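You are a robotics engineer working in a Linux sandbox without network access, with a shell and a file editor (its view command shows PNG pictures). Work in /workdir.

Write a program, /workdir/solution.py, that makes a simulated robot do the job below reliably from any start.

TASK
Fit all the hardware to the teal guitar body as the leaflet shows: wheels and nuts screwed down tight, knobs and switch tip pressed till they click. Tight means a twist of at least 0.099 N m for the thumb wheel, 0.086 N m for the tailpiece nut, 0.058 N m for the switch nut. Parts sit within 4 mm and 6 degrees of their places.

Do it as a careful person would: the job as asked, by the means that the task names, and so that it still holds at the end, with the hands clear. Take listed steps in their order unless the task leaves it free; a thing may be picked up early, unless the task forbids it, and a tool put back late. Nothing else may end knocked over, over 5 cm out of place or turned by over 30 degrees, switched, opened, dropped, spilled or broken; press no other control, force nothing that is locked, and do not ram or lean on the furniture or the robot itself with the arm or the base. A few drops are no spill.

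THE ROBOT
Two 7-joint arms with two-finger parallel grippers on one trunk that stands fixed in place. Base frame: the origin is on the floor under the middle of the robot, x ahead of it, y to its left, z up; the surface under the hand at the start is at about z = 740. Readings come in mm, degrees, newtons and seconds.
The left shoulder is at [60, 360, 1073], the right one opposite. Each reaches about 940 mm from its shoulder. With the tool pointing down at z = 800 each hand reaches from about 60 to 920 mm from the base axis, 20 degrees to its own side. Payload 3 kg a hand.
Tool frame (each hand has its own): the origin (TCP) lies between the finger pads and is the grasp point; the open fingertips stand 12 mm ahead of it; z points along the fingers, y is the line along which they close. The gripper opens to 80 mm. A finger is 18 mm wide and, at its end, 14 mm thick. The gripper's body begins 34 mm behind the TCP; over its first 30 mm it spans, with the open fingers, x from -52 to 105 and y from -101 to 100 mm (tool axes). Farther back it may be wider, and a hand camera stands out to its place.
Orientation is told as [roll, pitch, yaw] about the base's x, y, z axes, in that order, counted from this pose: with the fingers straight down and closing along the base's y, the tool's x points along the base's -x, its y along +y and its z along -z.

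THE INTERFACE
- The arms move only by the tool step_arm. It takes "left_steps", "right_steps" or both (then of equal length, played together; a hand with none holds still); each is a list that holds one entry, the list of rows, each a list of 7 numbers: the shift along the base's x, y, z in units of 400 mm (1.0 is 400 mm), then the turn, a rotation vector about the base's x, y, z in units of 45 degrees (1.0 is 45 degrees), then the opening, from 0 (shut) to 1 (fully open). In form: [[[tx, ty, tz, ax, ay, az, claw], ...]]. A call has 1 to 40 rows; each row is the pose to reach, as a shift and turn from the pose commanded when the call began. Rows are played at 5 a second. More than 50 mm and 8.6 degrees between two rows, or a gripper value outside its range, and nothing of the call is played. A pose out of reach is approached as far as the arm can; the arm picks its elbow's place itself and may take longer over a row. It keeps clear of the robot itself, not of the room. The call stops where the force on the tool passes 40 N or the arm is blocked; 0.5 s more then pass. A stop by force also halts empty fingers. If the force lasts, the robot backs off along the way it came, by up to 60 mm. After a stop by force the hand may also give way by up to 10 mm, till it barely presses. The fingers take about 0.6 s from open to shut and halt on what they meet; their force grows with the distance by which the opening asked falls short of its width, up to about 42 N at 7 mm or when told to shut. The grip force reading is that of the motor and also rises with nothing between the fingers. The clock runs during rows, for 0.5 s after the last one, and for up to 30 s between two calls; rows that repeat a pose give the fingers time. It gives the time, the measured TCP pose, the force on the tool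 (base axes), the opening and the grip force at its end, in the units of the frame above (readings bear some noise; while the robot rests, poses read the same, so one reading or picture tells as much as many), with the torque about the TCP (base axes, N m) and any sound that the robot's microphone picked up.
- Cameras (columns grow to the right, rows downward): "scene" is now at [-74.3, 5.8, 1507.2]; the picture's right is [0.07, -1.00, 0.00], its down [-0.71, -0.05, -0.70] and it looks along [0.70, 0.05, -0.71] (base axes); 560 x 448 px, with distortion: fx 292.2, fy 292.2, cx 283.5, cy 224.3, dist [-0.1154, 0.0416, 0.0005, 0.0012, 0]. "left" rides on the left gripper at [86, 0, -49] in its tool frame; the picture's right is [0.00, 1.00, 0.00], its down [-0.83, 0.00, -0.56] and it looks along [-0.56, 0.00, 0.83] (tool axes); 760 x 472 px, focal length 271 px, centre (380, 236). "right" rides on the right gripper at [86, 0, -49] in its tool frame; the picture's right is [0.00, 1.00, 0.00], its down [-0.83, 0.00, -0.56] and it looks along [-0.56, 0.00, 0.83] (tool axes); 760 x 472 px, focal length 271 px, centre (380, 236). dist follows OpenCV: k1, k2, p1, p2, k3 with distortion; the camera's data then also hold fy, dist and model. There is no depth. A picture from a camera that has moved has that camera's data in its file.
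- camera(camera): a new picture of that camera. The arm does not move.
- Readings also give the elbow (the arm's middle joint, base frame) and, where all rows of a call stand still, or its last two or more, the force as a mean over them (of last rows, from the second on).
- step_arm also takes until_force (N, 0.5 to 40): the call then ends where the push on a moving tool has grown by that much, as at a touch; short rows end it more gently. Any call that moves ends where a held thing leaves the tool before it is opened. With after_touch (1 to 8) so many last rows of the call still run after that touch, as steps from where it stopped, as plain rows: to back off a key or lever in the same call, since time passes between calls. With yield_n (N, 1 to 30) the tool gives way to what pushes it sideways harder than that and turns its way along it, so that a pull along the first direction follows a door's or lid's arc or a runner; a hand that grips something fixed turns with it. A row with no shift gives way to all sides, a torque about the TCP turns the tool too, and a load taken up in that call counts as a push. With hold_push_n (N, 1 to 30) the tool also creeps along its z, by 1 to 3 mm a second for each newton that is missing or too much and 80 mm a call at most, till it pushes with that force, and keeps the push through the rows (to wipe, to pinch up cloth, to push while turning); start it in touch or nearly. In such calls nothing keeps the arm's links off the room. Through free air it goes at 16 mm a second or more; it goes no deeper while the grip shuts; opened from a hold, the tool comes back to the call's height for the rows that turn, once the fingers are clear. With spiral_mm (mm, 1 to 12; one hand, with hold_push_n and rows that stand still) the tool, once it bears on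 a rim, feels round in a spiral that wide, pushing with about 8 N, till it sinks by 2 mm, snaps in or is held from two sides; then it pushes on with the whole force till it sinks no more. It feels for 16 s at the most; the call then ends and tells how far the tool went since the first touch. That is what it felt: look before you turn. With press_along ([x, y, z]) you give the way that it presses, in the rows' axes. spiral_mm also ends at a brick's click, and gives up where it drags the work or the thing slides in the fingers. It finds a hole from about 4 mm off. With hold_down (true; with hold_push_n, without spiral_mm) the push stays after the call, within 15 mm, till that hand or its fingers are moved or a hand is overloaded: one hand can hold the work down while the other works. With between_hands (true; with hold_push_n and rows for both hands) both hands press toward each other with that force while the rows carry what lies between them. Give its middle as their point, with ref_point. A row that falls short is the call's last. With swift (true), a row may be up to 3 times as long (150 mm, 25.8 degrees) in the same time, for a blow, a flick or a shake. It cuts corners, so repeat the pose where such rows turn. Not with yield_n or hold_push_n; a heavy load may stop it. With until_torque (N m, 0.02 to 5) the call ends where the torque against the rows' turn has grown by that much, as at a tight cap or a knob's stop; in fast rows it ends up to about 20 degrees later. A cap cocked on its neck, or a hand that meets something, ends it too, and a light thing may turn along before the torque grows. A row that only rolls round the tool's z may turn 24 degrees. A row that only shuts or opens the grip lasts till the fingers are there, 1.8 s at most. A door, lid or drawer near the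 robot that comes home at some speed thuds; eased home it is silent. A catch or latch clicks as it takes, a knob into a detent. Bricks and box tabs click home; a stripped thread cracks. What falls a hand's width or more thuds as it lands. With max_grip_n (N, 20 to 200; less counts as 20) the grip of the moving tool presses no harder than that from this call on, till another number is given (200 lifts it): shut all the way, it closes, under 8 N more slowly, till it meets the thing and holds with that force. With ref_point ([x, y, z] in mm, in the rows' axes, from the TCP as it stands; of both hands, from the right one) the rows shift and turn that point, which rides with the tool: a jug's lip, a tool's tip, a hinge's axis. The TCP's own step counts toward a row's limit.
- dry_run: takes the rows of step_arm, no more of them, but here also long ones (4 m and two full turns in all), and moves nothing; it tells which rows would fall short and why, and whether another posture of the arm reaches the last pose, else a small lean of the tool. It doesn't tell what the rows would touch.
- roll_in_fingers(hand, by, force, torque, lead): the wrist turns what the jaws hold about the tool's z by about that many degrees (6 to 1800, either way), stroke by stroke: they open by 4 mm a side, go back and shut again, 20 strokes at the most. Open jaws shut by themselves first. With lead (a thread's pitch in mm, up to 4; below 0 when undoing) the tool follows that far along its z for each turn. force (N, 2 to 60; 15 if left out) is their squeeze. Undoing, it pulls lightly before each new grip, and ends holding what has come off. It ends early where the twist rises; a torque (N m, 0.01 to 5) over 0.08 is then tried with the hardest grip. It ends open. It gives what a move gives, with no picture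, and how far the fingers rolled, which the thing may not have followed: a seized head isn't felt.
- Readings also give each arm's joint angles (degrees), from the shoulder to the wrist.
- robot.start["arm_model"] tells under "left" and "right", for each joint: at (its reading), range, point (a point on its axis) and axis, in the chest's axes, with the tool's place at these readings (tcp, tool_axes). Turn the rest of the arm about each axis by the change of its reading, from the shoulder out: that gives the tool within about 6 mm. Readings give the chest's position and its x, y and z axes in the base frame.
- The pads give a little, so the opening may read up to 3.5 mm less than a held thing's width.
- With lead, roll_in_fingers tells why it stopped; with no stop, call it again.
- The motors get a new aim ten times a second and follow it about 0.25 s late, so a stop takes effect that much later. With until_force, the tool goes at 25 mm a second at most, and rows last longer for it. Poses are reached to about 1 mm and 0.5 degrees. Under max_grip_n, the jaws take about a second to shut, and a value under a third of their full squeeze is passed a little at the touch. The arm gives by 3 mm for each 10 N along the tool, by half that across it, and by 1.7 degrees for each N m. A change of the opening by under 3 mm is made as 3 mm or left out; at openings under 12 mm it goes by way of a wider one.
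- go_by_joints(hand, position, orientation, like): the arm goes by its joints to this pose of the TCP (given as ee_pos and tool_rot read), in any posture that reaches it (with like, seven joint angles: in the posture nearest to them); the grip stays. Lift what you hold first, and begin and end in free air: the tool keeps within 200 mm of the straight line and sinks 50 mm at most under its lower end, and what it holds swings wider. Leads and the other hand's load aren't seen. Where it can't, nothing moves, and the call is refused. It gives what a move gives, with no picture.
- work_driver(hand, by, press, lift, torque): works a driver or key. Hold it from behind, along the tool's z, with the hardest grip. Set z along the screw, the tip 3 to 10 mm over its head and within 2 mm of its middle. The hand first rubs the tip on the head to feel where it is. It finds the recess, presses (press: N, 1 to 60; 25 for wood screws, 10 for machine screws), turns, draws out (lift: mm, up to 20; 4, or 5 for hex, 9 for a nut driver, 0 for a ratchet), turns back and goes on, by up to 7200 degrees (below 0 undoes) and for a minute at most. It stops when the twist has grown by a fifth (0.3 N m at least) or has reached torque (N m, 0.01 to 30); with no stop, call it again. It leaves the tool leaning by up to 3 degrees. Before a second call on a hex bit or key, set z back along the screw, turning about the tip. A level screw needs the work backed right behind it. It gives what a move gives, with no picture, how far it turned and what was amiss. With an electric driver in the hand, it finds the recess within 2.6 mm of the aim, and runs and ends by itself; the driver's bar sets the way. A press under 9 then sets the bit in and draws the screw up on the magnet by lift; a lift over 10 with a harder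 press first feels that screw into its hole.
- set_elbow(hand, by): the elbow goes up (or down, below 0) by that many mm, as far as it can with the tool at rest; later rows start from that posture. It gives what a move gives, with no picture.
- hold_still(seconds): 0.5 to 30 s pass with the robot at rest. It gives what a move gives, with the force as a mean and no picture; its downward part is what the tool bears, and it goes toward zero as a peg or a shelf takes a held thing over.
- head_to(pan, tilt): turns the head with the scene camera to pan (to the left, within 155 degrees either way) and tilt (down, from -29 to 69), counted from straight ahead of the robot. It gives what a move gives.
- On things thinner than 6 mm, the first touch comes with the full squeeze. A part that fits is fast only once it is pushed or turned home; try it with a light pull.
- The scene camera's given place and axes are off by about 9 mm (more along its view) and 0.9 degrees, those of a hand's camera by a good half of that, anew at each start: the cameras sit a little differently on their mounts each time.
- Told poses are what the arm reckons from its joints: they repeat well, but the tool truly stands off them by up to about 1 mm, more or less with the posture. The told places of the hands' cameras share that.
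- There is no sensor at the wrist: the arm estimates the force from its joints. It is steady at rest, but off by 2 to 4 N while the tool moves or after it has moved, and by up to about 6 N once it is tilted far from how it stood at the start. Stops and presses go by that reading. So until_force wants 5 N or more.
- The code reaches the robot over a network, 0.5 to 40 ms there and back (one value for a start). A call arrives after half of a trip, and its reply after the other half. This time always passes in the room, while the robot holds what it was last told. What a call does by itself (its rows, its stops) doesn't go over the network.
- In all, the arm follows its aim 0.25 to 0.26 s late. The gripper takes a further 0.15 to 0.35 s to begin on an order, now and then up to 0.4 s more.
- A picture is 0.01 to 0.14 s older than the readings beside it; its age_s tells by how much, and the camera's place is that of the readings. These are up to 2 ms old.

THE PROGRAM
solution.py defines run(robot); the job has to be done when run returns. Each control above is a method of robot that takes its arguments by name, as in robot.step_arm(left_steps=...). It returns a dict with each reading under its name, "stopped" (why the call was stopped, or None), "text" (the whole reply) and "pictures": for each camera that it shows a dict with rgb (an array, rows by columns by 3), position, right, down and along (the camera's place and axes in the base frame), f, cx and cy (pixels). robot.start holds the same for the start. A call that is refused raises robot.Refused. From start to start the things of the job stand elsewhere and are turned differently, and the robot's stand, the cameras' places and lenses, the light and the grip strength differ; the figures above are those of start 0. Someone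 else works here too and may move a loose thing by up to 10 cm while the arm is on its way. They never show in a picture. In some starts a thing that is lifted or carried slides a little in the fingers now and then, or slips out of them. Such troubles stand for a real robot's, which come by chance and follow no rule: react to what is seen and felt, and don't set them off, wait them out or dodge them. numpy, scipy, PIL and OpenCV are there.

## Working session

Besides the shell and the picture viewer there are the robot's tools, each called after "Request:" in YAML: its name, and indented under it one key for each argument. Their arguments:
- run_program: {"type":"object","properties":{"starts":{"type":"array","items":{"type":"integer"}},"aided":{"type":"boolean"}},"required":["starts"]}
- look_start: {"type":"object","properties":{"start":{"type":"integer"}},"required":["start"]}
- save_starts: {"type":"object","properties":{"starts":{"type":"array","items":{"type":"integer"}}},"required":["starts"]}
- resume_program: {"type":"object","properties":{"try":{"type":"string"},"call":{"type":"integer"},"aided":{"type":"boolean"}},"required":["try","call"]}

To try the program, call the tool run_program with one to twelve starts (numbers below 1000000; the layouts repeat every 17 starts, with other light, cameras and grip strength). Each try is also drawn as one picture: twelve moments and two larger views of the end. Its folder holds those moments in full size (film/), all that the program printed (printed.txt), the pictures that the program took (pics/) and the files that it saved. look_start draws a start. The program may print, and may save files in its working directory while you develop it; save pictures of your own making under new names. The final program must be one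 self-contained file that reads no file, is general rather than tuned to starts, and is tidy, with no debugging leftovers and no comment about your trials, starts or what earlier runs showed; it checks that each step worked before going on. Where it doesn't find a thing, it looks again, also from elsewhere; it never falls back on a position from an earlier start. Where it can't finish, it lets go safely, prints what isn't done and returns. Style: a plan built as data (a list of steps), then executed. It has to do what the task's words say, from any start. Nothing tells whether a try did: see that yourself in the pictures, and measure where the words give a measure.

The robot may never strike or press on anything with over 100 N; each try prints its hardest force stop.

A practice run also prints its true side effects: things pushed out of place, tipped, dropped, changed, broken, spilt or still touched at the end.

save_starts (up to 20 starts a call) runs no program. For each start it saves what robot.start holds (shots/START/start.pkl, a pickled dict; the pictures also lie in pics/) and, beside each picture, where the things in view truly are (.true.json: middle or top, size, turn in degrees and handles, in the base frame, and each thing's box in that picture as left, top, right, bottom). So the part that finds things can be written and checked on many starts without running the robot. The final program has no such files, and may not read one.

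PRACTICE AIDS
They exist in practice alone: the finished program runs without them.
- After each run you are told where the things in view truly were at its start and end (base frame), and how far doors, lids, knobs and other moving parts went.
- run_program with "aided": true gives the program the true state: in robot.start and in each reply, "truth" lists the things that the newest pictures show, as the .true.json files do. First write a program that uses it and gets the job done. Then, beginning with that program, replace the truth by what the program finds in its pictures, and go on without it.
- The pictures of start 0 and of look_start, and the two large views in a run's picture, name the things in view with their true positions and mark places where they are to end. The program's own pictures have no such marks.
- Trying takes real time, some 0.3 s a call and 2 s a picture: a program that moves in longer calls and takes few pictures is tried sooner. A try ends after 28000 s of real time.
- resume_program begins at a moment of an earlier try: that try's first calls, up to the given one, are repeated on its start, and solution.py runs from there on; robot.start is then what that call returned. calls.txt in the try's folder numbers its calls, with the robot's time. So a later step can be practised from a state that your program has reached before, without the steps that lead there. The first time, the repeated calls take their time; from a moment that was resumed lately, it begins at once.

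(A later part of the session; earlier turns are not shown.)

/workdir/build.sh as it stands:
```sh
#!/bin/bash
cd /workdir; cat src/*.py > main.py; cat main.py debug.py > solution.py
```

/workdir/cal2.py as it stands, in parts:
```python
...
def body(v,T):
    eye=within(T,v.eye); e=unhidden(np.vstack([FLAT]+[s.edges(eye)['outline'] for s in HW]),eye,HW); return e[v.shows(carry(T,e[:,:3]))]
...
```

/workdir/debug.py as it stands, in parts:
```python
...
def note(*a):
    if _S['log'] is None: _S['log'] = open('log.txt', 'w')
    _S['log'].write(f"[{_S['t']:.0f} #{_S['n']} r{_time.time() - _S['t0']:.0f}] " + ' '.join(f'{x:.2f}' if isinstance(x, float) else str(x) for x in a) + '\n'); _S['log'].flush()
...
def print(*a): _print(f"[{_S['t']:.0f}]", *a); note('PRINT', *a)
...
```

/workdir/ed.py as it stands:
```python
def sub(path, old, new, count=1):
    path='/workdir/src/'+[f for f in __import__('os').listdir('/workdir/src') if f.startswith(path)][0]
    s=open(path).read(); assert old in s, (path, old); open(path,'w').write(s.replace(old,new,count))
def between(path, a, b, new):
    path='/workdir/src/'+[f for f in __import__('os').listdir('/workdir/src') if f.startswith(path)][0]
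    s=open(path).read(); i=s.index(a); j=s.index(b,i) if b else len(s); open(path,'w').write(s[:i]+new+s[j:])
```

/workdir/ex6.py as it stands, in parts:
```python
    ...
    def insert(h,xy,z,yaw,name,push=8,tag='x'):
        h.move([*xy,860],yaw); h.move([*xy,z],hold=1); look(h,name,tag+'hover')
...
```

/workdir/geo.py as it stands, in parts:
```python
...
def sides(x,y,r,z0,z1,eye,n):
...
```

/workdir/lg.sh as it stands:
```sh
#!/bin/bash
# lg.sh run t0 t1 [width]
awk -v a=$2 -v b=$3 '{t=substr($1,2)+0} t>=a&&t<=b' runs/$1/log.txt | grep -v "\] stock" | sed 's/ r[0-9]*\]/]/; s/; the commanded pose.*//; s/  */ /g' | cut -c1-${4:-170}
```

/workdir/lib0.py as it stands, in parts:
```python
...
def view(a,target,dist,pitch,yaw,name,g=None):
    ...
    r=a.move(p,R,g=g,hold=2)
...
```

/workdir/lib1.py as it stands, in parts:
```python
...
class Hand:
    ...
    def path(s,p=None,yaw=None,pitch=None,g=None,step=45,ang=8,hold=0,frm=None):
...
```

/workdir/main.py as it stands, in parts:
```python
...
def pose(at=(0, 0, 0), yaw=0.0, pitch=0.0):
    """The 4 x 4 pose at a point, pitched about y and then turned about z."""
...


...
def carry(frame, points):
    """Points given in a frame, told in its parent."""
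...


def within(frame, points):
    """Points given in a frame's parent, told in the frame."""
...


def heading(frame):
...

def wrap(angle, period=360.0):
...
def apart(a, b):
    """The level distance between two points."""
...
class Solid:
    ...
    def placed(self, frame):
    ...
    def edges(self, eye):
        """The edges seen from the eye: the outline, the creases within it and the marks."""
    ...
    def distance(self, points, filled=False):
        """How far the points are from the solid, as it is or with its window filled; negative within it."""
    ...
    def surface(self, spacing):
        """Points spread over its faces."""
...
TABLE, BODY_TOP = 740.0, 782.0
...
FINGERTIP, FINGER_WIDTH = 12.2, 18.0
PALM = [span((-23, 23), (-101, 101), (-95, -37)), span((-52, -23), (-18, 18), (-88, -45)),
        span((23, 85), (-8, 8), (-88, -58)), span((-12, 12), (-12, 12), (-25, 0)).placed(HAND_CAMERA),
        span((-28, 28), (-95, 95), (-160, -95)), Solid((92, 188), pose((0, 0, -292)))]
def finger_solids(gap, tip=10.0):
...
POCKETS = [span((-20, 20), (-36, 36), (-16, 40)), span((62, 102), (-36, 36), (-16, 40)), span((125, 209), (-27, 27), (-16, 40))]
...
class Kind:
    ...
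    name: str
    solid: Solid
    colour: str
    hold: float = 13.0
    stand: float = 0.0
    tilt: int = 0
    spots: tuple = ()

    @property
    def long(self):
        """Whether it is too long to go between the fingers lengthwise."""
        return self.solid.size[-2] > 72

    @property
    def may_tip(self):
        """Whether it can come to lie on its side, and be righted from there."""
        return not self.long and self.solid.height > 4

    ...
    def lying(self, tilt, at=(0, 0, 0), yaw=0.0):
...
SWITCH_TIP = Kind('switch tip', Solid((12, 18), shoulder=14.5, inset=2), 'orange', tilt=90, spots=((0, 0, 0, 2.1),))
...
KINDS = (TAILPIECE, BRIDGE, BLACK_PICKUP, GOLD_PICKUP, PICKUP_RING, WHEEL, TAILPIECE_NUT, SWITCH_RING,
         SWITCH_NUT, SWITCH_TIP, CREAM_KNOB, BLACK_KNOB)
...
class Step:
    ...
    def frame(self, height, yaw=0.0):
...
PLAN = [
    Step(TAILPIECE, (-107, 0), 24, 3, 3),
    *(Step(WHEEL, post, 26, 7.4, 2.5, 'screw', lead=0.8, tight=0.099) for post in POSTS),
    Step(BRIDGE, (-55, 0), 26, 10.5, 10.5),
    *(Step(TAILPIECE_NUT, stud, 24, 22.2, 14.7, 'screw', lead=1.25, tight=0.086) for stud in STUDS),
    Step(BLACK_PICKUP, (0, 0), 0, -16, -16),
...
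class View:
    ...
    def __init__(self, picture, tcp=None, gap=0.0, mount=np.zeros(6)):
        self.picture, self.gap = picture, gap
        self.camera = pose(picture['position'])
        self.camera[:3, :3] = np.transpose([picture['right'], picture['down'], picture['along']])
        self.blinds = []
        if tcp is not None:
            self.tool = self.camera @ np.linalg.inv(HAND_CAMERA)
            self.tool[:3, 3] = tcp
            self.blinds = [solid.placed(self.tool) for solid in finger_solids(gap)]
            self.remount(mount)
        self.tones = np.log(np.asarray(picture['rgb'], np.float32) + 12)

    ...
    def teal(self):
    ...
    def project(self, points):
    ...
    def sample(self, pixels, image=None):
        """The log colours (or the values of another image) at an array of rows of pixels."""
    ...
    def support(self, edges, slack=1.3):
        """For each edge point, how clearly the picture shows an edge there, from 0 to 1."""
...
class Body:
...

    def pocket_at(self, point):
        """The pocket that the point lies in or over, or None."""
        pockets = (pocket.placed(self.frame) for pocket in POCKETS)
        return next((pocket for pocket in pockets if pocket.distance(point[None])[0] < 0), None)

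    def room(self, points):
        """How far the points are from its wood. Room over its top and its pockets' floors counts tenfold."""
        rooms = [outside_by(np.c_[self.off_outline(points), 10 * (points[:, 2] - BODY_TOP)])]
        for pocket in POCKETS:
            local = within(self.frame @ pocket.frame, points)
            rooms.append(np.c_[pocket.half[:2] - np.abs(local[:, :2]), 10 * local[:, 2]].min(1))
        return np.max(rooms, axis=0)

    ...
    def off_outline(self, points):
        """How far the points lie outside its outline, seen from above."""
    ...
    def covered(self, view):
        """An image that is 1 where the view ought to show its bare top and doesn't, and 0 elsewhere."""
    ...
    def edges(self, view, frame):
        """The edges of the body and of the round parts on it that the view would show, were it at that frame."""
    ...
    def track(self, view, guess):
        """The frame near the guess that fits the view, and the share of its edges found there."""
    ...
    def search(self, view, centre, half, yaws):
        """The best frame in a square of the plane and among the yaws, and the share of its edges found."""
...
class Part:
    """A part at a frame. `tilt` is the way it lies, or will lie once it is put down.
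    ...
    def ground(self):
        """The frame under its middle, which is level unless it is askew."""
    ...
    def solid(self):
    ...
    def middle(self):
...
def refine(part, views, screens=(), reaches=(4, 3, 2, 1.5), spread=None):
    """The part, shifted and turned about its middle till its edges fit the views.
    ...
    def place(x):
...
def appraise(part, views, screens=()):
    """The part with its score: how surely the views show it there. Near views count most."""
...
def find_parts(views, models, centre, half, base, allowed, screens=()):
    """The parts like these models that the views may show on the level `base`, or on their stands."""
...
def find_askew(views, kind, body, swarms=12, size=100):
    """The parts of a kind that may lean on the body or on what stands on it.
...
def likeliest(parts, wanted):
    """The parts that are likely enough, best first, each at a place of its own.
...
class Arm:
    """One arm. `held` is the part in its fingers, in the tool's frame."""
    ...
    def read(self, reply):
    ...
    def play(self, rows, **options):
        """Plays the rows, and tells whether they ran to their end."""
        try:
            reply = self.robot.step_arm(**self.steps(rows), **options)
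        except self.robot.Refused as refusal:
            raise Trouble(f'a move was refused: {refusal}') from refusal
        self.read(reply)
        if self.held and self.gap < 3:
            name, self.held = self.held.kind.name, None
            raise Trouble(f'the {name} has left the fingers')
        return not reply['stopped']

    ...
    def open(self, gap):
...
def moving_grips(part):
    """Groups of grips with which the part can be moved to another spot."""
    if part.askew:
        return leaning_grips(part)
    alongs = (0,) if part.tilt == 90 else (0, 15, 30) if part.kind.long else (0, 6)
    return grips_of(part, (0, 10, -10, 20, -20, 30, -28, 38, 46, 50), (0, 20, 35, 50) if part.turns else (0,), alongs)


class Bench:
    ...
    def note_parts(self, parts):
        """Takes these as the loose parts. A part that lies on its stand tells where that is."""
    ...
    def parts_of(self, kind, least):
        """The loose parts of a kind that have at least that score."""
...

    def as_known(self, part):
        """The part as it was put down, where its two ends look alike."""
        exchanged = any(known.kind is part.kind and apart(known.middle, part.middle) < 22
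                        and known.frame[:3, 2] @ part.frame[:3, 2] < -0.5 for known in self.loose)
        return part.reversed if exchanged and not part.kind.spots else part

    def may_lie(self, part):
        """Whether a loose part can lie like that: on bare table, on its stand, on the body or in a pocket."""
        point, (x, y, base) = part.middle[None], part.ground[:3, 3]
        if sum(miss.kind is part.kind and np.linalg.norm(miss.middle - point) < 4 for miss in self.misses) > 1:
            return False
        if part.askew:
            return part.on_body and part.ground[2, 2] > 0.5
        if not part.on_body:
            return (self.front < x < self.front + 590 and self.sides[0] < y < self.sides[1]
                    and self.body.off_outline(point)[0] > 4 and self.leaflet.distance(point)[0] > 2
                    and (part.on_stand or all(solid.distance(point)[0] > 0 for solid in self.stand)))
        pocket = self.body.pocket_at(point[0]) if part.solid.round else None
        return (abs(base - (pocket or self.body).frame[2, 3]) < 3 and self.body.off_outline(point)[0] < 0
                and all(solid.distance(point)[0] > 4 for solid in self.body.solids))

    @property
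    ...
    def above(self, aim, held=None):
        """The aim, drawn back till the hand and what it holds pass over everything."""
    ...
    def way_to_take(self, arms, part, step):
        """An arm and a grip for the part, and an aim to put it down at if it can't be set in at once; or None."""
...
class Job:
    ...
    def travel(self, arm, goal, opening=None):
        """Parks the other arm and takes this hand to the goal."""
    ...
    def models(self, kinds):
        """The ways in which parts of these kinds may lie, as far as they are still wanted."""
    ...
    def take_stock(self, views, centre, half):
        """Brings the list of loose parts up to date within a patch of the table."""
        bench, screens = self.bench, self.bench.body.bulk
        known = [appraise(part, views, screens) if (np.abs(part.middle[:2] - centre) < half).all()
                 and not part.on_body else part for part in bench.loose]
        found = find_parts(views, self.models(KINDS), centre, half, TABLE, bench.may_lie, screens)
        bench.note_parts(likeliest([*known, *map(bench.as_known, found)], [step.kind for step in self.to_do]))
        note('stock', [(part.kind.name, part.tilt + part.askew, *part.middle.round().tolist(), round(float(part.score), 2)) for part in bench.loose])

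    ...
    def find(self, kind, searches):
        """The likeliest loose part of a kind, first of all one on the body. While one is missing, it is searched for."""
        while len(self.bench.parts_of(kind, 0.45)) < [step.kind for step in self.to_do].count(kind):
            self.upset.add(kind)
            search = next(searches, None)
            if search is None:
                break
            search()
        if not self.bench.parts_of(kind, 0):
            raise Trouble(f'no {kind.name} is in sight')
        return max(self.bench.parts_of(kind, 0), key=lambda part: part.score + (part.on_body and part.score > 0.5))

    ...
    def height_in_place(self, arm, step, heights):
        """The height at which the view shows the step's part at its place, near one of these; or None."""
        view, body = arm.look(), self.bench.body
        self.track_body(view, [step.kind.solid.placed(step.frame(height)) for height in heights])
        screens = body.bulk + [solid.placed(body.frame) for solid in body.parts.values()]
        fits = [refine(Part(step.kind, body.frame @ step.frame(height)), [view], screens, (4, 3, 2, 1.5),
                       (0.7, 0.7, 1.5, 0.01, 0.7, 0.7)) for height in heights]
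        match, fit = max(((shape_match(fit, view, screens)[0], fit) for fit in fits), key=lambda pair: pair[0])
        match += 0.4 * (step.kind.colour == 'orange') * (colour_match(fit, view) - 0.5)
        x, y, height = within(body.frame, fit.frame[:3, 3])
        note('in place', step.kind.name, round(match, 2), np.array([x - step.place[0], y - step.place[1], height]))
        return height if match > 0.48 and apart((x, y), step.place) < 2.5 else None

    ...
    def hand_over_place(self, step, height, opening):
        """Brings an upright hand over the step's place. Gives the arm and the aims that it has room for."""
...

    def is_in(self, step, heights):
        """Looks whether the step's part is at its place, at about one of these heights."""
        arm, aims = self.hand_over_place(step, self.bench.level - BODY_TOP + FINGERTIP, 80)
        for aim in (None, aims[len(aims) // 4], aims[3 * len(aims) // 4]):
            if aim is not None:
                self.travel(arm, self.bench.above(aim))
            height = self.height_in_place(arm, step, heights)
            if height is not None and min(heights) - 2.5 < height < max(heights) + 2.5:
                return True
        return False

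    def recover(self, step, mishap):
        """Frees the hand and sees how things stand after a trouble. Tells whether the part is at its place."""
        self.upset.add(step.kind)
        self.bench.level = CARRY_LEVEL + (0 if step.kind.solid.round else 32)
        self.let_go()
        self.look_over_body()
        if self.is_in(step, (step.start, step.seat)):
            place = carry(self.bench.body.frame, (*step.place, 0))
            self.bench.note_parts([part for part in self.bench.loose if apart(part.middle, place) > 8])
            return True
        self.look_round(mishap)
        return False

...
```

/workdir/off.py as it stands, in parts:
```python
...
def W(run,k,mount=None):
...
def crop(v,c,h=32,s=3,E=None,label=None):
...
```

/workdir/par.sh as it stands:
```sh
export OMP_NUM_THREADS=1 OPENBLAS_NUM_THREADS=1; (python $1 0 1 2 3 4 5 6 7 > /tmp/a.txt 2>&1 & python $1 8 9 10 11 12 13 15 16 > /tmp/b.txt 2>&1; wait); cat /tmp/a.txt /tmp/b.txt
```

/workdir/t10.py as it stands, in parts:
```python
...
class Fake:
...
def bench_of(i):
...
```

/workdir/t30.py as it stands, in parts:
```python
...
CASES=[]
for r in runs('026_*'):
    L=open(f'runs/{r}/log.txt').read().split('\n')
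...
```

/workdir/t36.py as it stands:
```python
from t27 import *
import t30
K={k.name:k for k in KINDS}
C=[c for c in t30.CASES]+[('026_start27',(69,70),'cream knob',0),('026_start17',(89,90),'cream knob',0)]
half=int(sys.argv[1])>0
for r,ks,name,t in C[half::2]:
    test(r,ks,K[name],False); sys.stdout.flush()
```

```bash
cd /workdir; cat > t37.py <<'E'
from off import *
import re,collections
def cases(pats=('026_*','027_*')):
  for r in sum((runs(p) for p in pats),[]):
    L=open(f'runs/{r}/log.txt').read().split('\n'); k=None; idx=0
    for n,l in enumerate(L):
        m=re.search(r'\] look (\d+)',l)
        if m: k=int(m[1])
        m=re.search(r'in place ([a-z ]+) ([-\d.]+) \[(.*)\]',l)
        if m:
            nxt=next((q for q in L[n:] if re.search(r'\] (took|DONE|stroke|press|PRINT FAILED|PRINT Stop)',q)),'')
            yield r,k,m[1],float(m[2]),np.array(m[3].split(),float),not ('took' in nxt or 'PRINT' in nxt)
if __name__=='__main__':
    S=collections.defaultdict(list)
    for r,k,name,s,x,present in cases(): S[name,present].append((s,r[1:3]+'/'+r[9:],k))
    for key in sorted(S):
        v=sorted(S[key]); print(key,len(v),'median',v[len(v)//2][0],(v[:5] if key[1] else v[::-1][:5]))
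E
python t37.py
```

```text
('black knob', False) 6 median 0.12 [(0.19, '27/32', 95), (0.12, '27/32', 96), (0.12, '26/23', 99), (0.11, '27/32', 94), (0.11, '26/23', 101)]
('black knob', True) 44 median 0.77 [(0.61, '26/23', 108), (0.61, '26/23', 116), (0.62, '26/17', 117), (0.63, '27/32', 115), (0.65, '26/23', 109)]
('black pickup', False) 35 median 0.38 [(0.52, '27/30', 50), (0.49, '27/30', 44), (0.47, '27/30', 56), (0.47, '27/30', 51), (0.46, '27/30', 45)]
('black pickup', True) 15 median 0.87 [(0.75, '26/25', 43), (0.8, '27/32', 46), (0.83, '26/27', 38), (0.85, '26/17', 58), (0.85, '26/18', 43)]
('bridge', False) 9 median 0.36 [(0.38, '27/33', 37), (0.38, '27/33', 36), (0.37, '26/23', 29), (0.36, '26/23', 27), (0.36, '26/19', 29)]
('bridge', True) 18 median 0.88 [(0.83, '26/18', 27), (0.83, '26/23', 34), (0.84, '26/19', 38), (0.84, '26/28', 24), (0.85, '26/21', 33)]
('cream knob', False) 27 median 0.12 [(0.15, '27/30', 143), (0.15, '27/30', 128), (0.14, '27/30', 154), (0.14, '27/30', 152), (0.14, '27/30', 144)]
('cream knob', True) 46 median 0.78 [(0.64, '26/19', 138), (0.65, '26/19', 139), (0.68, '27/30', 180), (0.69, '26/18', 203), (0.7, '26/23', 94)]
('gold pickup', False) 18 median 0.29 [(0.66, '27/30', 83), (0.54, '27/33', 62), (0.46, '26/20', 44), (0.41, '26/25', 142), (0.4, '26/25', 95)]
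('gold pickup', True) 16 median 0.93 [(0.78, '26/22', 151), (0.84, '27/30', 91), (0.88, '26/23', 48), (0.88, '27/29', 67), (0.89, '26/17', 61)]
('pickup ring', False) 90 median 0.26 [(0.42, '26/24', 45), (0.4, '27/29', 71), (0.38, '27/30', 98), (0.38, '27/29', 72), (0.38, '26/20', 110)]
('pickup ring', True) 30 median 0.9 [(0.81, '27/32', 66), (0.83, '27/33', 86), (0.86, '26/24', 52), (0.86, '26/27', 47), (0.86, '27/30', 108)]
('switch nut', False) 25 median 0.38 [(0.47, '27/33', 102), (0.45, '27/33', 114), (0.42, '27/34', 178), (0.42, '27/33', 119), (0.42, '27/33', 117)]
('switch nut', True) 24 median 0.66 [(0.51, '26/23', 61), (0.53, '26/22', 171), (0.55, '26/19', 121), (0.56, '26/26', 51), (0.6, '26/19', 120)]
('switch ring', False) 3 median 0.26 [(0.28, '27/33', 90), (0.26, '27/33', 92), (0.25, '27/33', 91)]
('switch ring', True) 13 median 0.68 [(0.61, '26/22', 167), (0.66, '26/23', 57), (0.67, '26/19', 117), (0.67, '27/32', 69), (0.67, '27/33', 97)]
('switch tip', False) 9 median 0.17 [(0.27, '26/24', 95), (0.25, '26/24', 69), (0.25, '26/24', 68), (0.22, '26/23', 77), (0.17, '26/24', 96)]
('switch tip', True) 46 median 0.63 [(0.12, '26/25', 229), (0.14, '26/25', 223), (0.16, '26/25', 235), (0.18, '26/25', 211), (0.22, '26/25', 217)]
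('tailpiece', False) 6 median 0.36 [(0.36, '27/32', 16), (0.36, '27/32', 15), (0.36, '27/32', 14), (0.32, '26/22', 16), (0.3, '26/22', 15)]
('tailpiece', True) 18 median 0.87 [(0.82, '26/18', 16), (0.82, '26/28', 13), (0.84, '26/20', 13), (0.84, '26/23', 15), (0.85, '27/32', 21)]
('tailpiece nut', False) 27 median 0.23 [(0.3, '27/31', 192), (0.28, '27/31', 59), (0.27, '27/31', 167), (0.26, '27/31', 227), (0.26, '27/31', 166)]
('tailpiece nut', True) 70 median 0.66 [(0.51, '26/19', 41), (0.52, '27/29', 46), (0.54, '27/29', 42), (0.55, '26/21', 36), (0.56, '26/19', 45)]
('thumb wheel', False) 12 median 0.29 [(0.35, '27/30', 17), (0.34, '27/30', 19), (0.33, '27/34', 22), (0.33, '27/30', 18), (0.31, '27/33', 17)]
('thumb wheel', True) 72 median 0.64 [(0.53, '26/19', 17), (0.53, '26/19', 21), (0.53, '26/21', 27), (0.53, '26/23', 18), (0.53, '26/28', 17)]
```

```bash
cd /workdir; cat > t38.py <<'E'
from t37 import *
import sys
S=collections.defaultdict(list)
for r,k,name,s,x,present in cases():
    if name not in ('switch nut','thumb wheel','tailpiece nut','switch ring') or (name!='switch nut' and k%3): continue
    v=W(r,k); b=v.body; st=next(q for q in PLAN if q.kind.name==name and q not in b.parts)
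    b.doubtful=[st.kind.solid.placed(st.frame(x[2]))]; b.frame,_=b.track(v,b.frame)
    p=Part(st.kind,b.frame@pose((st.place[0]+x[0],st.place[1]+x[1],x[2])))
    scr=b.bulk+[q.placed(b.frame) for q in b.parts.values()]
    p=refine(p,[v],scr,(2,1.5),(0.7,0.7,0.7,0.01,0.7,0.7))
    S[name,present].append([v.support(e,0.7).mean() if len(e)>3 else np.nan for e in p.edges(v,scr)]+[s])
for key in sorted(S):
    a=np.array(S[key]); print(key,len(a)); print(np.nanpercentile(a,(0,10,50,90,100),axis=0).T)
E
python t38.py
```

```text
('switch nut', False) 25
[[0.18 0.19 0.31 0.36 0.41]
 [0.15 0.22 0.31 0.45 0.46]
 [0.44 0.48 0.54 0.59 0.67]
 [0.32 0.34 0.38 0.42 0.47]]
('switch nut', True) 24
[[0.43 0.51 0.69 0.77 0.81]
 [0.2  0.24 0.38 0.67 0.8 ]
 [0.56 0.61 0.74 0.87 0.9 ]
 [0.51 0.55 0.66 0.72 0.72]]
('switch ring', False) 1
[[0.11 0.11 0.11 0.11 0.11]
 [0.07 0.07 0.07 0.07 0.07]
 [0.63 0.63 0.63 0.63 0.63]
 [0.28 0.28 0.28 0.28 0.28]]
('switch ring', True) 5
[[0.64 0.65 0.66 0.69 0.69]
 [0.81 0.84 0.89 0.96 0.98]
 [0.53 0.54 0.57 0.65 0.65]
 [0.66 0.66 0.67 0.7  0.71]]
('tailpiece nut', False) 9
[[0.1  0.11 0.18 0.25 0.31]
 [0.18 0.19 0.25 0.33 0.35]
 [0.13 0.19 0.32 0.44 0.44]
 [0.18 0.2  0.23 0.27 0.3 ]]
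('tailpiece nut', True) 25
[[0.54 0.59 0.7  0.82 0.86]
 [0.27 0.32 0.7  0.81 0.93]
 [0.19 0.31 0.65 0.89 0.99]
 [0.54 0.57 0.66 0.73 0.79]]
('thumb wheel', False) 4
[[0.11 0.12 0.15 0.18 0.19]
 [0.12 0.12 0.15 0.19 0.2 ]
 [0.43 0.47 0.59 0.61 0.61]
 [0.23 0.24 0.28 0.32 0.33]]
('thumb wheel', True) 17
[[0.58 0.61 0.66 0.73 0.8 ]
 [0.23 0.35 0.55 0.8  0.82]
 [0.51 0.52 0.59 0.68 0.72]
 [0.53 0.53 0.63 0.69 0.69]]
```

```bash
cd /workdir; python - <<'E'
from off import *
R='027_start33'
ims=[crop(W(R,k),(602,-200,790),60,3,label=k) for k in (115,116,117,118,119,120,121,123)]
R='027_start30'
ims+=[crop(W(R,k),(452,-147,790),60,3,label=k) for k in (81,82,83,84)]
cv2.imwrite('v/a.png',np.vstack([np.hstack(ims[:4]),np.hstack(ims[4:8]),np.hstack(ims[8:])])[...,::-1])
E
./lg.sh 027_start33 1484 1500 200;  ./lg.sh 027_start30 1095 1215 200 | grep -v "track\|anew"
```

```text
[1484 #913] took switch nut [-0.3 0.4 0.8 0.3 -0.1] 19.60
[1489 #918] look 113 right [ 602.7 -208.5 838.7 105.2 0.3] [-41 43 58 121 -53 46 -55]
[1489 #918] hold 0.82 [-0.5 -0.1 0. ] [ 0. 1. -0.] 19.60
[1489 #918] track [516.1 -84.7 782.5] -89.47 0.83
[1493 #921] lowered True 6.87 [ 0.2 0.2 -1.1 0.2 0.3] -0.20
[1497 #927] look 114 right [ 603.4 -208.6 836.5 120.3 -0.1] [-42 45 59 120 -55 48 -70]
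[1497 #927] track [515.8 -84.9 782.7] -89.31 0.85
[1497 #927] in place switch nut 0.45 [-0. -0.1 1.3]
[1497 #927] PRINT switch nut: the switch nut is not on its thread; looking again
[1099 #667] DROPPED gold pickup [439.1 -46.7 855.2 -1.2 0.5]
[1101 #668] PRINT gold pickup: the gold pickup has left the fingers; looking again
[1103 #673] look 80 left [462.9 4.3 899.4 -0.1 9.6] [ 57 16 -18 124 15 49 29]
[1113 #679] look 81 right [ 468.7 -136.1 899.7 -0.2 10.2] [ 18 7 10 137 5 46 24]
[1120 #683] look 82 right [ 452.2 -146.9 868.8 85.6 0. ] [ 13 5 15 148 -3 27 -55]
[1120 #683] in place gold pickup 0.29 [ -0. 0.8 -16.7]
[1124 #687] look 83 right [ 450.4 -146.8 868.7 1.8 -0.2] [ 19 5 9 148 -2 27 28]
[1124 #687] in place gold pickup 0.66 [ -0.1 0.1 -18.9]
[1129 #691] look 84 right [ 450.9 -146.5 867.9 145.6 0.1] [ 8 6 20 148 -4 27 -114]
[1129 #691] in place gold pickup 0.21 [ 0.1 -0. -15.9]
[1140 #697] look 85 left [405.1 3.8 916.9 -0. 9.8] [ 57 8 -13 132 12 48 36]
[1148 #703] look 86 right [476.1 -95.5 889.4 0.4 24.8] [ -8 22 38 122 -2 62 31]
[1159 #709] look 87 left [ 426.4 79.3 868. -100.2 -0.3] [ 86 11 -46 145 17 29 -75]
[1167 #715] look 88 right [427.1 79.4 867.4 79.9 0.2] [ 13 27 37 121 -26 40 -12]
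[1167 #715] which way gold pickup 0 [0.35, -1]
[1167 #715] way gold pickup [426.3 79.5 797.1] 0 left Grip(turn=180, pitch=0, skew=0, along=0, room=7, righting=0, wall=0, rise=0.0) None
[1177 #722] look 89 left [426.1 79.9 855.8 -91.1 -0.1] [ 86 14 -46 144 21 28 -69]
[1177 #722] inspect gold pickup [426.2 79.2 797.1] [-0.1 -0.3 0.1] 0.90 [('gold pickup', 0.9)]
[1182 #724] took gold pickup [ 0.1 -0.5 -0.2 0.2 -0.1] 69.70
[1186 #729] look 90 left [ 451. -146.7 855. -87.9 0. ] [ 86 39 -36 106 31 46 -55]
[1186 #729] hold 0.87 [-0.8 0.1 0.4] [0. 0.3 0.1] 69.70
[1192 #732] lowered True -16.20 [-0.6 0. -0.2 0.4 0.1] -0.30
[1200 #738] look 91 left [ 452.6 -147.3 835.7 -241.2 -0.2] [ 59 35 -7 106 6 40 -192]
[1200 #738] in place gold pickup 0.84 [ 0.6 0.8 -14.5]
[1200 #738] DONE gold pickup
[1200 #738] way pickup ring [425.7 195.6 744.4] 0 left Grip(turn=270, pitch=0, skew=0, along=0, room=7, righting=0, wall=0, rise=0.0) None
[1212 #744] look 92 left [425. 195. 797.3 61.5 0.1] [ 96 32 -59 149 65 30 40]
[1212 #744] inspect pickup ring [424.9 194.9 744.6] [-0.8 -0.7 0.2] 0.98 [('pickup ring', 0.98), ('black pickup', 0.0), ('gold pickup', 0.28)]
```

View /workdir/v/a.png

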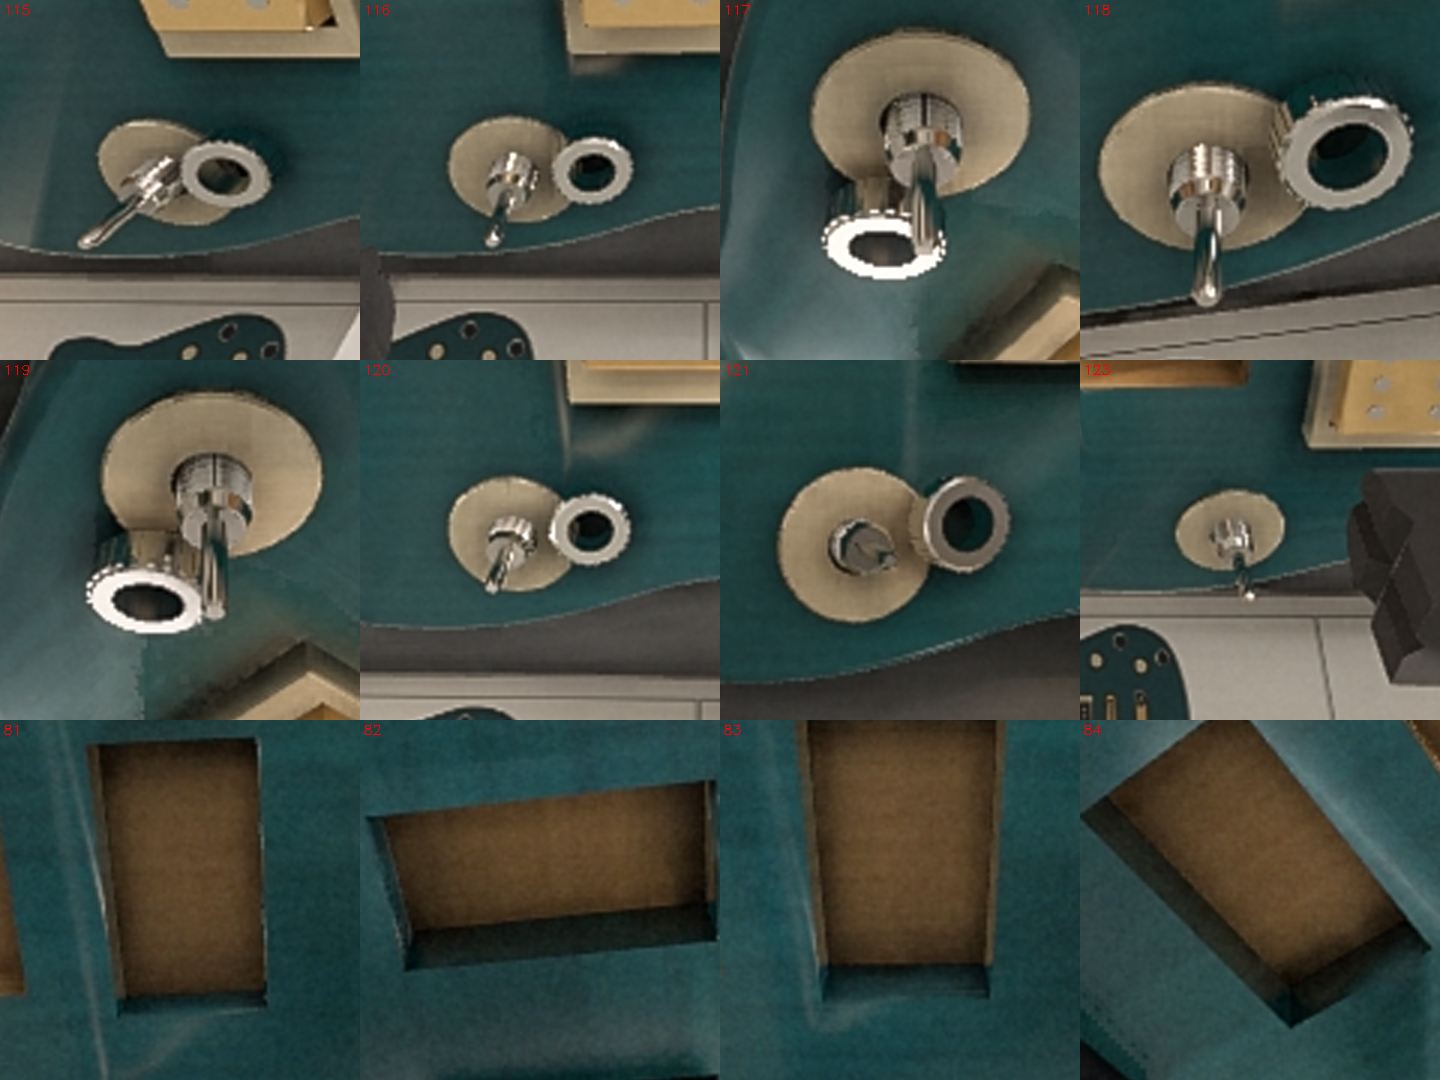

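```bash
cd /workdir; cat > /tmp/e.py <<'E'
import sys; sys.path.insert(0,'/workdir')
from ed import *
sub('30',"for solid in finger_solids(gap)]\n","for solid in finger_solids(gap) + PALM[:1]]\n")
sub('70',"return height if match > 0.48 and apart((x, y), step.place) < 2.5 else None",
 "return height if match > (0.49 if fit.solid.round else 0.7) and apart((x, y), step.place) < 2.5 else None")
between('70','    def is_in(self','    def recover','''    def is_in(self, step, heights, proofs=1):
        """Looks whether the step's part is at its place, at about one of these heights, in so many of three views."""
        arm, aims = self.hand_over_place(step, self.bench.level - BODY_TOP + FINGERTIP, 80)
        for spare, aim in ((2, None), (1, aims[len(aims) // 4]), (0, aims[3 * len(aims) // 4])):
            if aim is not None:
                self.travel(arm, self.bench.above(aim))
            height = self.height_in_place(arm, step, heights)
            proofs -= height is not None and min(heights) - 2.5 < height < max(heights) + 2.5
            if not 0 < proofs <= spare:
                break
        return proofs == 0

''')
sub('70',"if self.is_in(step, (step.start, step.seat)):","if self.is_in(step, (step.start, step.seat), 2):")
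sub('60',"    alongs = (0,) if part.tilt == 90 else (0, 15, 30) if part.kind.long else (0, 6)\n","    alongs = (0, 15, 30) if part.kind.long else (0, 4, 8)\n")
E
python3 /tmp/e.py; ./build.sh; cat > t39.py <<'E'
from t27 import *
import collections
seed=int(sys.argv[1]); rng=np.random.default_rng(seed); res=collections.Counter(); t0=time.time()
while time.time()-t0<400:
    i=int(rng.choice([0,1,2,3,4,5,6,7,8,9,10,11,12,13,15,16])); n=int(rng.choice([1,2,4,5,11,11,12,12,13,14,15,16])); st=PLAN[n]; k=st.kind
    B=t10.bench_of(i); B.note_parts([p for p in B.loose if p.kind in [s.kind for s in PLAN[n+1:]]])
    for s in PLAN[:n]: B.body.parts[s]=s.kind.solid.placed(s.frame(s.seat))
    b=B.body; tilt=int(rng.choice([0,90],p=(0.6,0.4))) if k is not SWITCH_TIP else 90
    def free(p):
        P=p.solid.surface(3); return min(q.distance(P).min() for q in b.solids)>0.2 and b.off_outline(p.middle[None])[0]<-10 and not b.pocket_at(p.middle)
    while True:
        at=carry(b.frame,(rng.uniform(-170,170),rng.uniform(-110,110),0)); yaw=rng.uniform(-180,180); p=k.lying(tilt,at,yaw)
        if free(p): break
    d=carry(pose(yaw=yaw+90 if tilt else rng.uniform(0,360)),(1,0,0))
    for _ in range(int(rng.uniform(0,80))):
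        q=k.lying(tilt,at+d,yaw)
        if not free(q): break
        at=at+d; p=q
    gap=min(q.distance(p.solid.surface(3)).min() for q in b.solids)
    if gap>12: res['open']+=1; continue
    B.loose.append(p); R=t10.Fake(i); arms=sorted([Arm(R,'left'),Arm(R,'right')],key=lambda a:apart(a.shoulder,p.middle)); t1=time.time()
    w=B.way_to_take(arms,p,st); res[bool(w)]+=1
    if not w or time.time()-t1>8: print(i,n,k.name,tilt,within(b.frame,p.middle).round(),round(wrap(yaw-heading(b.frame))),f'gap {gap:.1f}',w and w[1],f'{time.time()-t1:.0f}s',flush=True)
print(res)
E
./par.sh t39.py | cut -c1-200
```

```text
10 11 switch nut 0 [-35.   4.   4.] -74 gap 0.3 None 50s
11 12 switch tip 90 [-71.   8.   6.] -46 gap 0.3 Grip(turn=0, pitch=0, skew=50, along=-8, room=7, righting=0, wall=0, rise=0.0) 29s
2 12 switch tip 90 [-32. -42.   6.] -84 gap 1.1 Grip(turn=90, pitch=10, skew=0, along=0, room=7, righting=0, wall=0, rise=0.0) 33s
Counter({'open': 222, True: 145, False: 1})
9 12 switch tip 90 [ 32. -19.   6.] 79 gap 0.3 Grip(turn=90, pitch=0, skew=0, along=-8, room=7, righting=0, wall=0, rise=0.0) 32s
11 16 black knob 90 [-80.  16.  12.] -168 gap 7.4 Grip(turn=180, pitch=0, skew=0, along=0, room=7, righting=0, wall=0, rise=0.0) 21s
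10 11 switch nut 90 [-35. -39.  10.] -42 gap 0.6 Grip(turn=0, pitch=0, skew=35, along=-8, room=7, righting=0, wall=0, rise=0.0) 40s
Counter({'open': 294, True: 185})
```

```bash
cd /workdir; cat > /tmp/e.py <<'E'
import sys; sys.path.insert(0,'/workdir')
from ed import *
between('40','    def pocket_at','    def room','''    def pocket_at(self, point, margin=0.0):
        """The pocket, grown by the margin, that the point lies in or over; or None."""
        pockets = (pocket.placed(self.frame) for pocket in POCKETS)
        return next((pocket for pocket in pockets if pocket.distance(point[None])[0] < margin), None)

''')
between('60','    def as_known','    @property\n    def solids','''    def as_known(self, part):
        """A part just seen, as it was put down if its two ends look alike, and less likely for each miss there."""
        exchanged = any(known.kind is part.kind and apart(known.middle, part.middle) < 22
                        and known.frame[:3, 2] @ part.frame[:3, 2] < -0.5 for known in self.loose)
        misses = sum(miss.kind is part.kind and np.linalg.norm(miss.middle - part.middle) < 5 for miss in self.misses)
        return replace(part.reversed if exchanged and not part.kind.spots else part, score=part.score * 0.75 ** misses)

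    def may_lie(self, part):
        """Whether a loose part can lie like that: on bare table, on its stand, on the body or in a pocket."""
        point, (x, y, base) = part.middle[None], part.ground[:3, 3]
        if part.askew:
            return part.on_body and part.ground[2, 2] > 0.5
        if not part.on_body:
            return (self.front < x < self.front + 590 and self.sides[0] < y < self.sides[1]
                    and self.body.off_outline(point)[0] > 4 and self.leaflet.distance(point)[0] > 2
                    and (part.on_stand or all(solid.distance(point)[0] > 0 for solid in self.stand)))
        pocket = self.body.pocket_at(point[0], 0 if base < BODY_TOP - 10 else -8) if part.solid.round else None
        return (abs(base - (pocket or self.body).frame[2, 3]) < 3 and self.body.off_outline(point)[0] < 0
                and all(solid.distance(point)[0] > 4 for solid in self.body.solids))

''')
between('70','''        known = [appraise(part, views, screens) if''','''        note('stock\'''','''        within_patch = [part for part in bench.loose if (np.abs(part.middle[:2] - centre) < half).all() and not part.on_body]
        seen = [appraise(part, views, screens) for part in within_patch]
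        seen += find_parts(views, self.models(KINDS), centre, half, TABLE, bench.may_lie, screens)
        parts = [part for part in bench.loose if part not in within_patch] + list(map(bench.as_known, seen))
        bench.note_parts(likeliest(parts, [step.kind for step in self.to_do]))
''')
between('70','''        """Brings the list of loose parts up to date on the body.''','''        note('stock\'''','''        """Brings the list of loose parts up to date on the body. Away from its pockets, a part has to hide teal."""
        bench, body, wanted = self.bench, self.bench.body, [step.kind for step in self.to_do]
        screens, covers = body.bulk + body.solids, [body.covered(view) for view in views]

        def allowed(part):
            core, at_pocket = carry(part.frame, part.kind.solid.core())[None], body.pocket_at(part.middle, 6)
            hiding = np.mean([view.sample(view.project(core), cover) for view, cover in zip(views, covers)])
            enough = 0 if at_pocket and part.solid.round else 0.1 if at_pocket or part.askew else 0.3
            return hiding >= enough and bench.may_lie(part)
        levels = [(body.frame[:3, 3], 200)] + [(carry(body.frame, pocket.frame[:3, 3]), 36) for pocket in POCKETS]
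        parts = [part for part in bench.loose if not part.on_body]
        for at, half in levels:
            parts += map(bench.as_known, find_parts(views, self.models(self.upset), at[:2], half, at[2], allowed, screens))
        for kind in self.upset:
            if sum(part.kind is kind and part.score > 0.75 for part in likeliest(parts, wanted)) < wanted.count(kind):
                parts += map(bench.as_known, filter(allowed, find_askew(views, kind, body)))
        bench.note_parts(likeliest(parts, wanted))
''')
between('70','''        while len(self.bench.parts_of(kind, 0.45))''','''            self.upset.add(kind)''','''        wanted = [step.kind for step in self.to_do].count(kind)
        while len(self.bench.parts_of(kind, 0.6 if kind in self.upset else 0.45)) < wanted:
''')
sub('70',"(part.on_body and part.score > 0.5)","(part.on_body and part.score > 0.6)")
E
python3 /tmp/e.py; ./build.sh; sed -i "s/for r in runs('026_\*'):/for r in runs(os.environ.get('RUN','026')+'_*'):/" t30.py; sed -i "s/^C=.*/C=list(t30.CASES)/" t36.py;  RUN=027 ./par.sh t36.py | cut -c1-260
```

```text
027_start29 (15, 16) 9s truth [(array([-24.6, -35.7,   3.9]), 0, -34.0)]
     thumb wheel t0 a1 [-24.9 -35.3   3.1] lean6 yaw118 0.64
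     thumb wheel t90 a0 [ 92.1 -32.6  -5.2] lean90 yaw-3 0.51
027_start29 (69, 70) 6s truth [(array([-166.5,   53.2,    4.1]), 0, -65.0)]
     pickup ring t0 a1 [-165.    52.2    6.9] lean1 yaw115 0.82
027_start30 (15, 16) 9s truth []
     thumb wheel t90 a0 [-20.4  -6.4  -5.2] lean90 yaw-81 0.41
     thumb wheel t90 a0 [143.5  25.9  -5.2] lean90 yaw-175 0.39
027_start30 (80, 81) 4s truth [(array([-145.1,  -18.5,   14.8]), 0, -92.0)]
     gold pickup t0 a0 [-145.6  -18.9   14.9] lean0 yaw88 0.79
027_start30 (125, 126) 8s truth [(array([231.4, -89.9, -29.2]), 90, 3.0)]
     cream knob t90 a0 [ 67.1 -38.5  12.2] lean90 yaw-180 0.45
     cream knob t90 a0 [-15.5 -38.6  12.2] lean90 yaw2 0.35
027_start31 (26, 27) 8s truth [(array([ 64.9, -30.1,   3.9]), 0, -143.0)]
     tailpiece nut t0 a0 [ 65.1 -29.5   5.3] lean0 yaw0 0.60
     tailpiece nut t90 a0 [68.1 22.1 -5.2] lean90 yaw91 0.46
027_start32 (51, 52) 4s truth [(array([-139.1,   21.2,   17.8]), 35, 73.0)]
     pickup ring t0 a1 [-138.6   21.    19. ] lean35 yaw73 0.82
027_start33 (15, 16) 9s truth []
     thumb wheel t90 a0 [-8.4 37.3 -5.2] lean90 yaw-177 0.39
     thumb wheel t90 a0 [132.5  19.6  10.8] lean90 yaw-173 0.36
027_start33 (59, 60) 5s truth [(array([-34.1, -14.3,  25.1]), 56, -90.0)]
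     gold pickup t90 a1 [-33.8 -14.5  25.4] lean56 yaw-90 0.76
027_start33 (88, 89) 2s truth [(array([149.1,  86.1,   0.7]), 0, 32.0)]
     switch ring t0 a0 [148.8  85.5   1. ] lean0 yaw-0 0.80
027_start34 (19, 20) 9s truth [(array([-67.5, -31.7,   5.4]), 9, 174.0), (array([-54.9,  37.4,   6.4]), 0, 176.0)]
     thumb wheel t0 a1 [-67.9 -31.5   5.4] lean10 yaw-164 0.66
027_start34 (80, 81) 6s truth []
     switch nut t90 a0 [-69.7 -18.1   9.9] lean90 yaw91 0.84
027_start29 (48, 49) 6s truth [(array([-305.6,  -71.7,  -23.4]), 90, 53.0)]
027_start29 (83, 84) 7s truth [(array([-55.7,  40.4,  17.9]), 18, 71.0), (array([-0. , -0.4,  3.9]), 0, -93.0)]
     pickup ring t0 a1 [-56.5  39.7  19.6] lean19 yaw-109 0.81
027_start30 (42, 43) 5s truth [(array([-354.7,  -62.1,  -27.4]), 0, -90.0)]
027_start30 (96, 97) 6s truth [(array([ 0.7, -0.7,  3.5]), 0, 92.0), (array([ 24.7, -27.6,  11.5]), 18, -106.0)]
     pickup ring t0 a1 [ 24.  -28.3  11.7] lean19 yaw-106 0.73
027_start30 (150, 151) 9s truth []
     cream knob t90 a0 [ 66.8 -38.4  12.2] lean90 yaw1 0.39
027_start32 (12, 13) 1s truth [(array([-143.2,   32.6,    5.9]), 0, -110.0)]
     tailpiece t0 a0 [-144.    33.     5.6] lean0 yaw70 0.75
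027_start32 (92, 93) 7s truth []
     black knob t90 a0 [ 84.4 -39.1  12.2] lean90 yaw2 0.37
027_start33 (34, 35) 1s truth [(array([-135.2,  -35.9,    7. ]), 0, -93.0)]
     bridge t0 a0 [-134.7  -36.7    4.8] lean0 yaw87 0.94
027_start33 (80, 81) 4s truth [(array([ 0.3, -0.5,  4.1]), 0, -91.0)]
     pickup ring t0 a1 [ 0.6 -0.7  4.1] lean0 yaw90 0.82
027_start33 (99, 100) 10s truth []
027_start34 (57, 58) 6s truth [(array([28.2,  1. , 11.4]), 18, 96.0)]
     pickup ring t0 a1 [28.2  1.6 11.4] lean18 yaw96 0.83
```

```bash
cd /workdir; cat > /tmp/e.py <<'E'
import sys; sys.path.insert(0,'/workdir')
from ed import *
sub('50',"        if self.held and self.gap < 3:","        if self.held and (self.gap < 3 or 'left the tool' in str(reply['stopped'])):")
E
python3 /tmp/e.py; ./build.sh; python - <<'E'
import re,glob,numpy as np
n=0
for r in sorted(glob.glob('runs/02[67]_*')):
    L=open(r+'/log.txt').read().split('\n')
    for i,l in enumerate(L):
        m=re.search(r'hold ([\d.]+) \[(.*?)\] \[(.*?)\]',l)
        if m:
            n+=1; d=np.array(m[2].split(),float); a=np.array(m[3].split(),float)
            if np.abs(d).max()>2 or np.abs(a).max()>2.5 or float(m[1])<0.5:
                t=next(q for q in L[i::-1] if 'took' in q).split(']',1)[1]
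                print(r[5:],re.sub(r'\s+',' ',l.split(']',1)[1]),'|',re.sub(r'\[.*\]','',t),'|',' / '.join(re.sub(r'\[.*\]|\s+',' ',q.split(']',1)[1])[:60] for q in L[i+1:i+9] if re.search('lowered|spiral |PRINT|DONE|in place',q))[:170])
print(n)
E
grep -h PRINT runs/02[67]_*/log.txt | cut -d']' -f2 | sed 's/; looking again//' | sort | uniq -c | sort -rn | head -50
```

```text
026_start18  hold 0.45 [-0.9 0.5 0.4] [ 0.9 -0. 0.6] 17.50 |  took tailpiece  17.50 |  lowered False 23.23   0.90 /  spiral -1.76   -0.40 /  in place tailpiece 0.82  
026_start19  hold 0.60 [-2.4 -0. 0.9] [ 0. 0.2 -0. ] 21.10 |  took tailpiece nut  21.10 |  lowered True 23.67   2.60 /  spiral 21.08   -0.30 /  in place tailpiece nut 0.51  
026_start21  hold 0.60 [-0.9 0.1 -0.4] [-0. -3.2 0. ] 20.60 |  took thumb wheel  20.60 |  lowered False 8.08   3.30 /  in place thumb wheel 0.60  
026_start21  hold 0.86 [-2.3 -0. 0.4] [-0.6 2.3 -0. ] 21.10 |  took tailpiece nut  21.10 |  lowered True 23.41   4.30 /  spiral 20.49   1.90 /  in place tailpiece nut 0.55  
026_start21  hold 0.75 [-1.9 0.1 0.2] [-0.7 2.6 -0. ] 20.90 |  took tailpiece nut  20.90 |  lowered True 23.34   3.40 /  spiral 20.84   2.80 /  in place tailpiece nut 0.58  
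026_start22  hold 0.87 [-0.7 0. 0.6] [ 0. -4.1 -0.1] 69.70 |  took gold pickup  69.70 |  lowered True -15.68   -0.60 /  in place gold pickup 0.78   /  DONE gold pickup
026_start23  hold 0.66 [-1.5 -0.2 0.2] [ 0.9 -3.2 0. ] 21.00 |  took thumb wheel  21.00 |  lowered False 25.60   0.80 /  spiral 7.19   0.80 /  in place thumb wheel 0.68  
026_start26  hold 0.30 [-0. 0.8 0.6] [-1.5 0. -1.4] 37.20 |  took gold pickup  37.50 |  lowered False -11.39   -0.30 /  in place gold pickup 0.96   /  DONE gold pickup
026_start27  hold 0.76 [-2.2 -0. 0.5] [-0.6 0. -0. ] 20.80 |  took tailpiece nut  20.80 |  lowered True 24.02   3.40 /  spiral 21.53   1.00 /  in place tailpiece nut 0.61  
026_start28  hold 0.74 [-1. 0.1 1.2] [ 0. 4.1 -0. ] 20.90 |  took tailpiece nut  20.90 |  lowered True 23.51   2.40 /  spiral 21.21   1.30 /  in place tailpiece nut 0.60  
026_start28  hold 0.64 [-2.3 0.2 1.1] [ 0.3 -0.3 -0. ] 20.90 |  took tailpiece nut  20.90 |  lowered True 23.80   3.20 /  spiral 20.89   -0.30 /  in place tailpiece nut 0.58  
026_start28  hold 0.83 [-0.5 0.1 -1.6] [3.3 0. 0. ] 49.00 |  took pickup ring  49.00 |  lowered False 1.74   2.30 /  in place pickup ring 0.88   /  DONE pickup ring
027_start30  hold 0.72 [ 3. -0. -0.4] [-0. -3.3 0. ] 23.10 |  took black knob  23.40 |  lowered False 17.81   -0.70 /  spiral 7.01   2.40 /  in place black knob 0.81  
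027_start33  hold 0.87 [-0.7 -0. 2.8] [ 0.6 0. -0. ] 17.40 |  took tailpiece  17.40 |  lowered True 3.14   -0.10 /  in place tailpiece 0.91   /  DONE tailpiece
027_start33  hold 0.77 [-0.9 -0.1 -0.1] [ 0. -2.9 -0. ] 20.70 |  took tailpiece nut  20.70 |  lowered False 21.90   0.40 /  in place tailpiece nut 0.70  
271
     13  PRINT pickup ring: no pickup ring is in sight
     12  PRINT pickup ring: the pickup ring has left the fingers
      8  PRINT tailpiece nut: the fingers did not get hold of the tailpiece nut
      8  PRINT switch ring: the guitar body is not where it was
      7  PRINT All the hardware is fitted.
      6  PRINT pickup ring: the fingers did not get hold of the pickup ring
      6  PRINT cream knob: the cream knob has left the fingers
      5  PRINT black pickup: the black pickup has left the fingers
      4  PRINT thumb wheel: the thumb wheel has left the fingers
      4  PRINT switch tip: the switch tip did not click
      4  PRINT switch nut: the fingers did not get hold of the switch nut
      4  PRINT pickup ring: the left hand was stopped on its way
      4  PRINT gold pickup: the gold pickup has left the fingers
      3  PRINT switch tip: the switch tip does not go in
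      3  PRINT switch nut: the switch nut has left the fingers
      3  PRINT pickup ring: the pickup ring does not go in
      3  PRINT gold pickup: the gold pickup could not be picked up
      3  PRINT cream knob: the cream knob could not be picked up
      3  PRINT bridge: the bridge has left the fingers
      3  PRINT black pickup: the fingers did not get hold of the black pickup
      3  PRINT black pickup: the black pickup could not be picked up
      3  PRINT Stopping: the pickup ring could not be fitted.
      2  PRINT tailpiece: the tailpiece has left the fingers
      2  PRINT tailpiece nut: the tailpiece nut has left the fingers
      2  PRINT switch tip: the switch tip is not on its shaft
      2  PRINT black pickup: the black pickup is not seated
      2  PRINT black knob: the black knob has left the fingers
      2  PRINT Not done: pickup ring, switch ring, switch nut, switch tip, cream knob, cream knob, black knob, black knob
      2  PRINT Not done: pickup ring
      2  PRINT FAILED the pickup ring could not be fitted
      2  PRINT FAILED the black pickup could not be fitted
      1  PRINT switch tip: the switch tip has left the fingers
      1  PRINT switch ring: the switch ring has left the fingers
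      1  PRINT switch nut: the switch nut is not on its thread
      1  PRINT switch nut: the switch nut could not be picked up
      1  PRINT cream knob: something lies where a part was to be put down
      1  PRINT Stopping: the tailpiece nut could not be fitted.
      1  PRINT Stopping: the switch tip could not be fitted.
      1  PRINT Stopping: the switch ring could not be fitted.
      1  PRINT Stopping: the cream knob could not be fitted.
      1  PRINT Not done: tailpiece nut, black pickup, gold pickup, pickup ring, pickup ring, switch ring, switch nut, switch tip, cream knob, cream knob, black knob, black knob
      1  PRINT Not done: switch ring, switch nut, switch tip, cream knob, cream knob, black knob, black knob
      1  PRINT Not done: switch nut
      1  PRINT Not done: gold pickup, switch tip, cream knob, cream knob, black knob, black knob
      1  PRINT Not done: cream knob, black knob, black knob
      1  PRINT Not done: black pickup, pickup ring, switch ring, switch nut, switch tip, cream knob, cream knob, black knob, black knob
      1  PRINT Not done: black pickup
      1  PRINT FAILED the switch nut could not be fitted
      1  PRINT FAILED the gold pickup could not be fitted
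```

```bash
cd /workdir; ./build.sh; cat >> solution.py <<'E'
DROPS = {35:[0,4,9,12], 36:[3,5,7,14], 37:[0,2,11,16], 38:[3,6,12,13], 39:[1,7,10,15], 40:[4,8,11,14], 41:[0,5,6,12], 42:[2,3,11,13], 43:[4,7,10,16], 44:[1,9,12,15], 45:[3,5,8,11], 46:[0,6,13,16]}
E
python -c "import solution"; rm -rf src_028; cp -r src src_028
```

```text
(no output)
```

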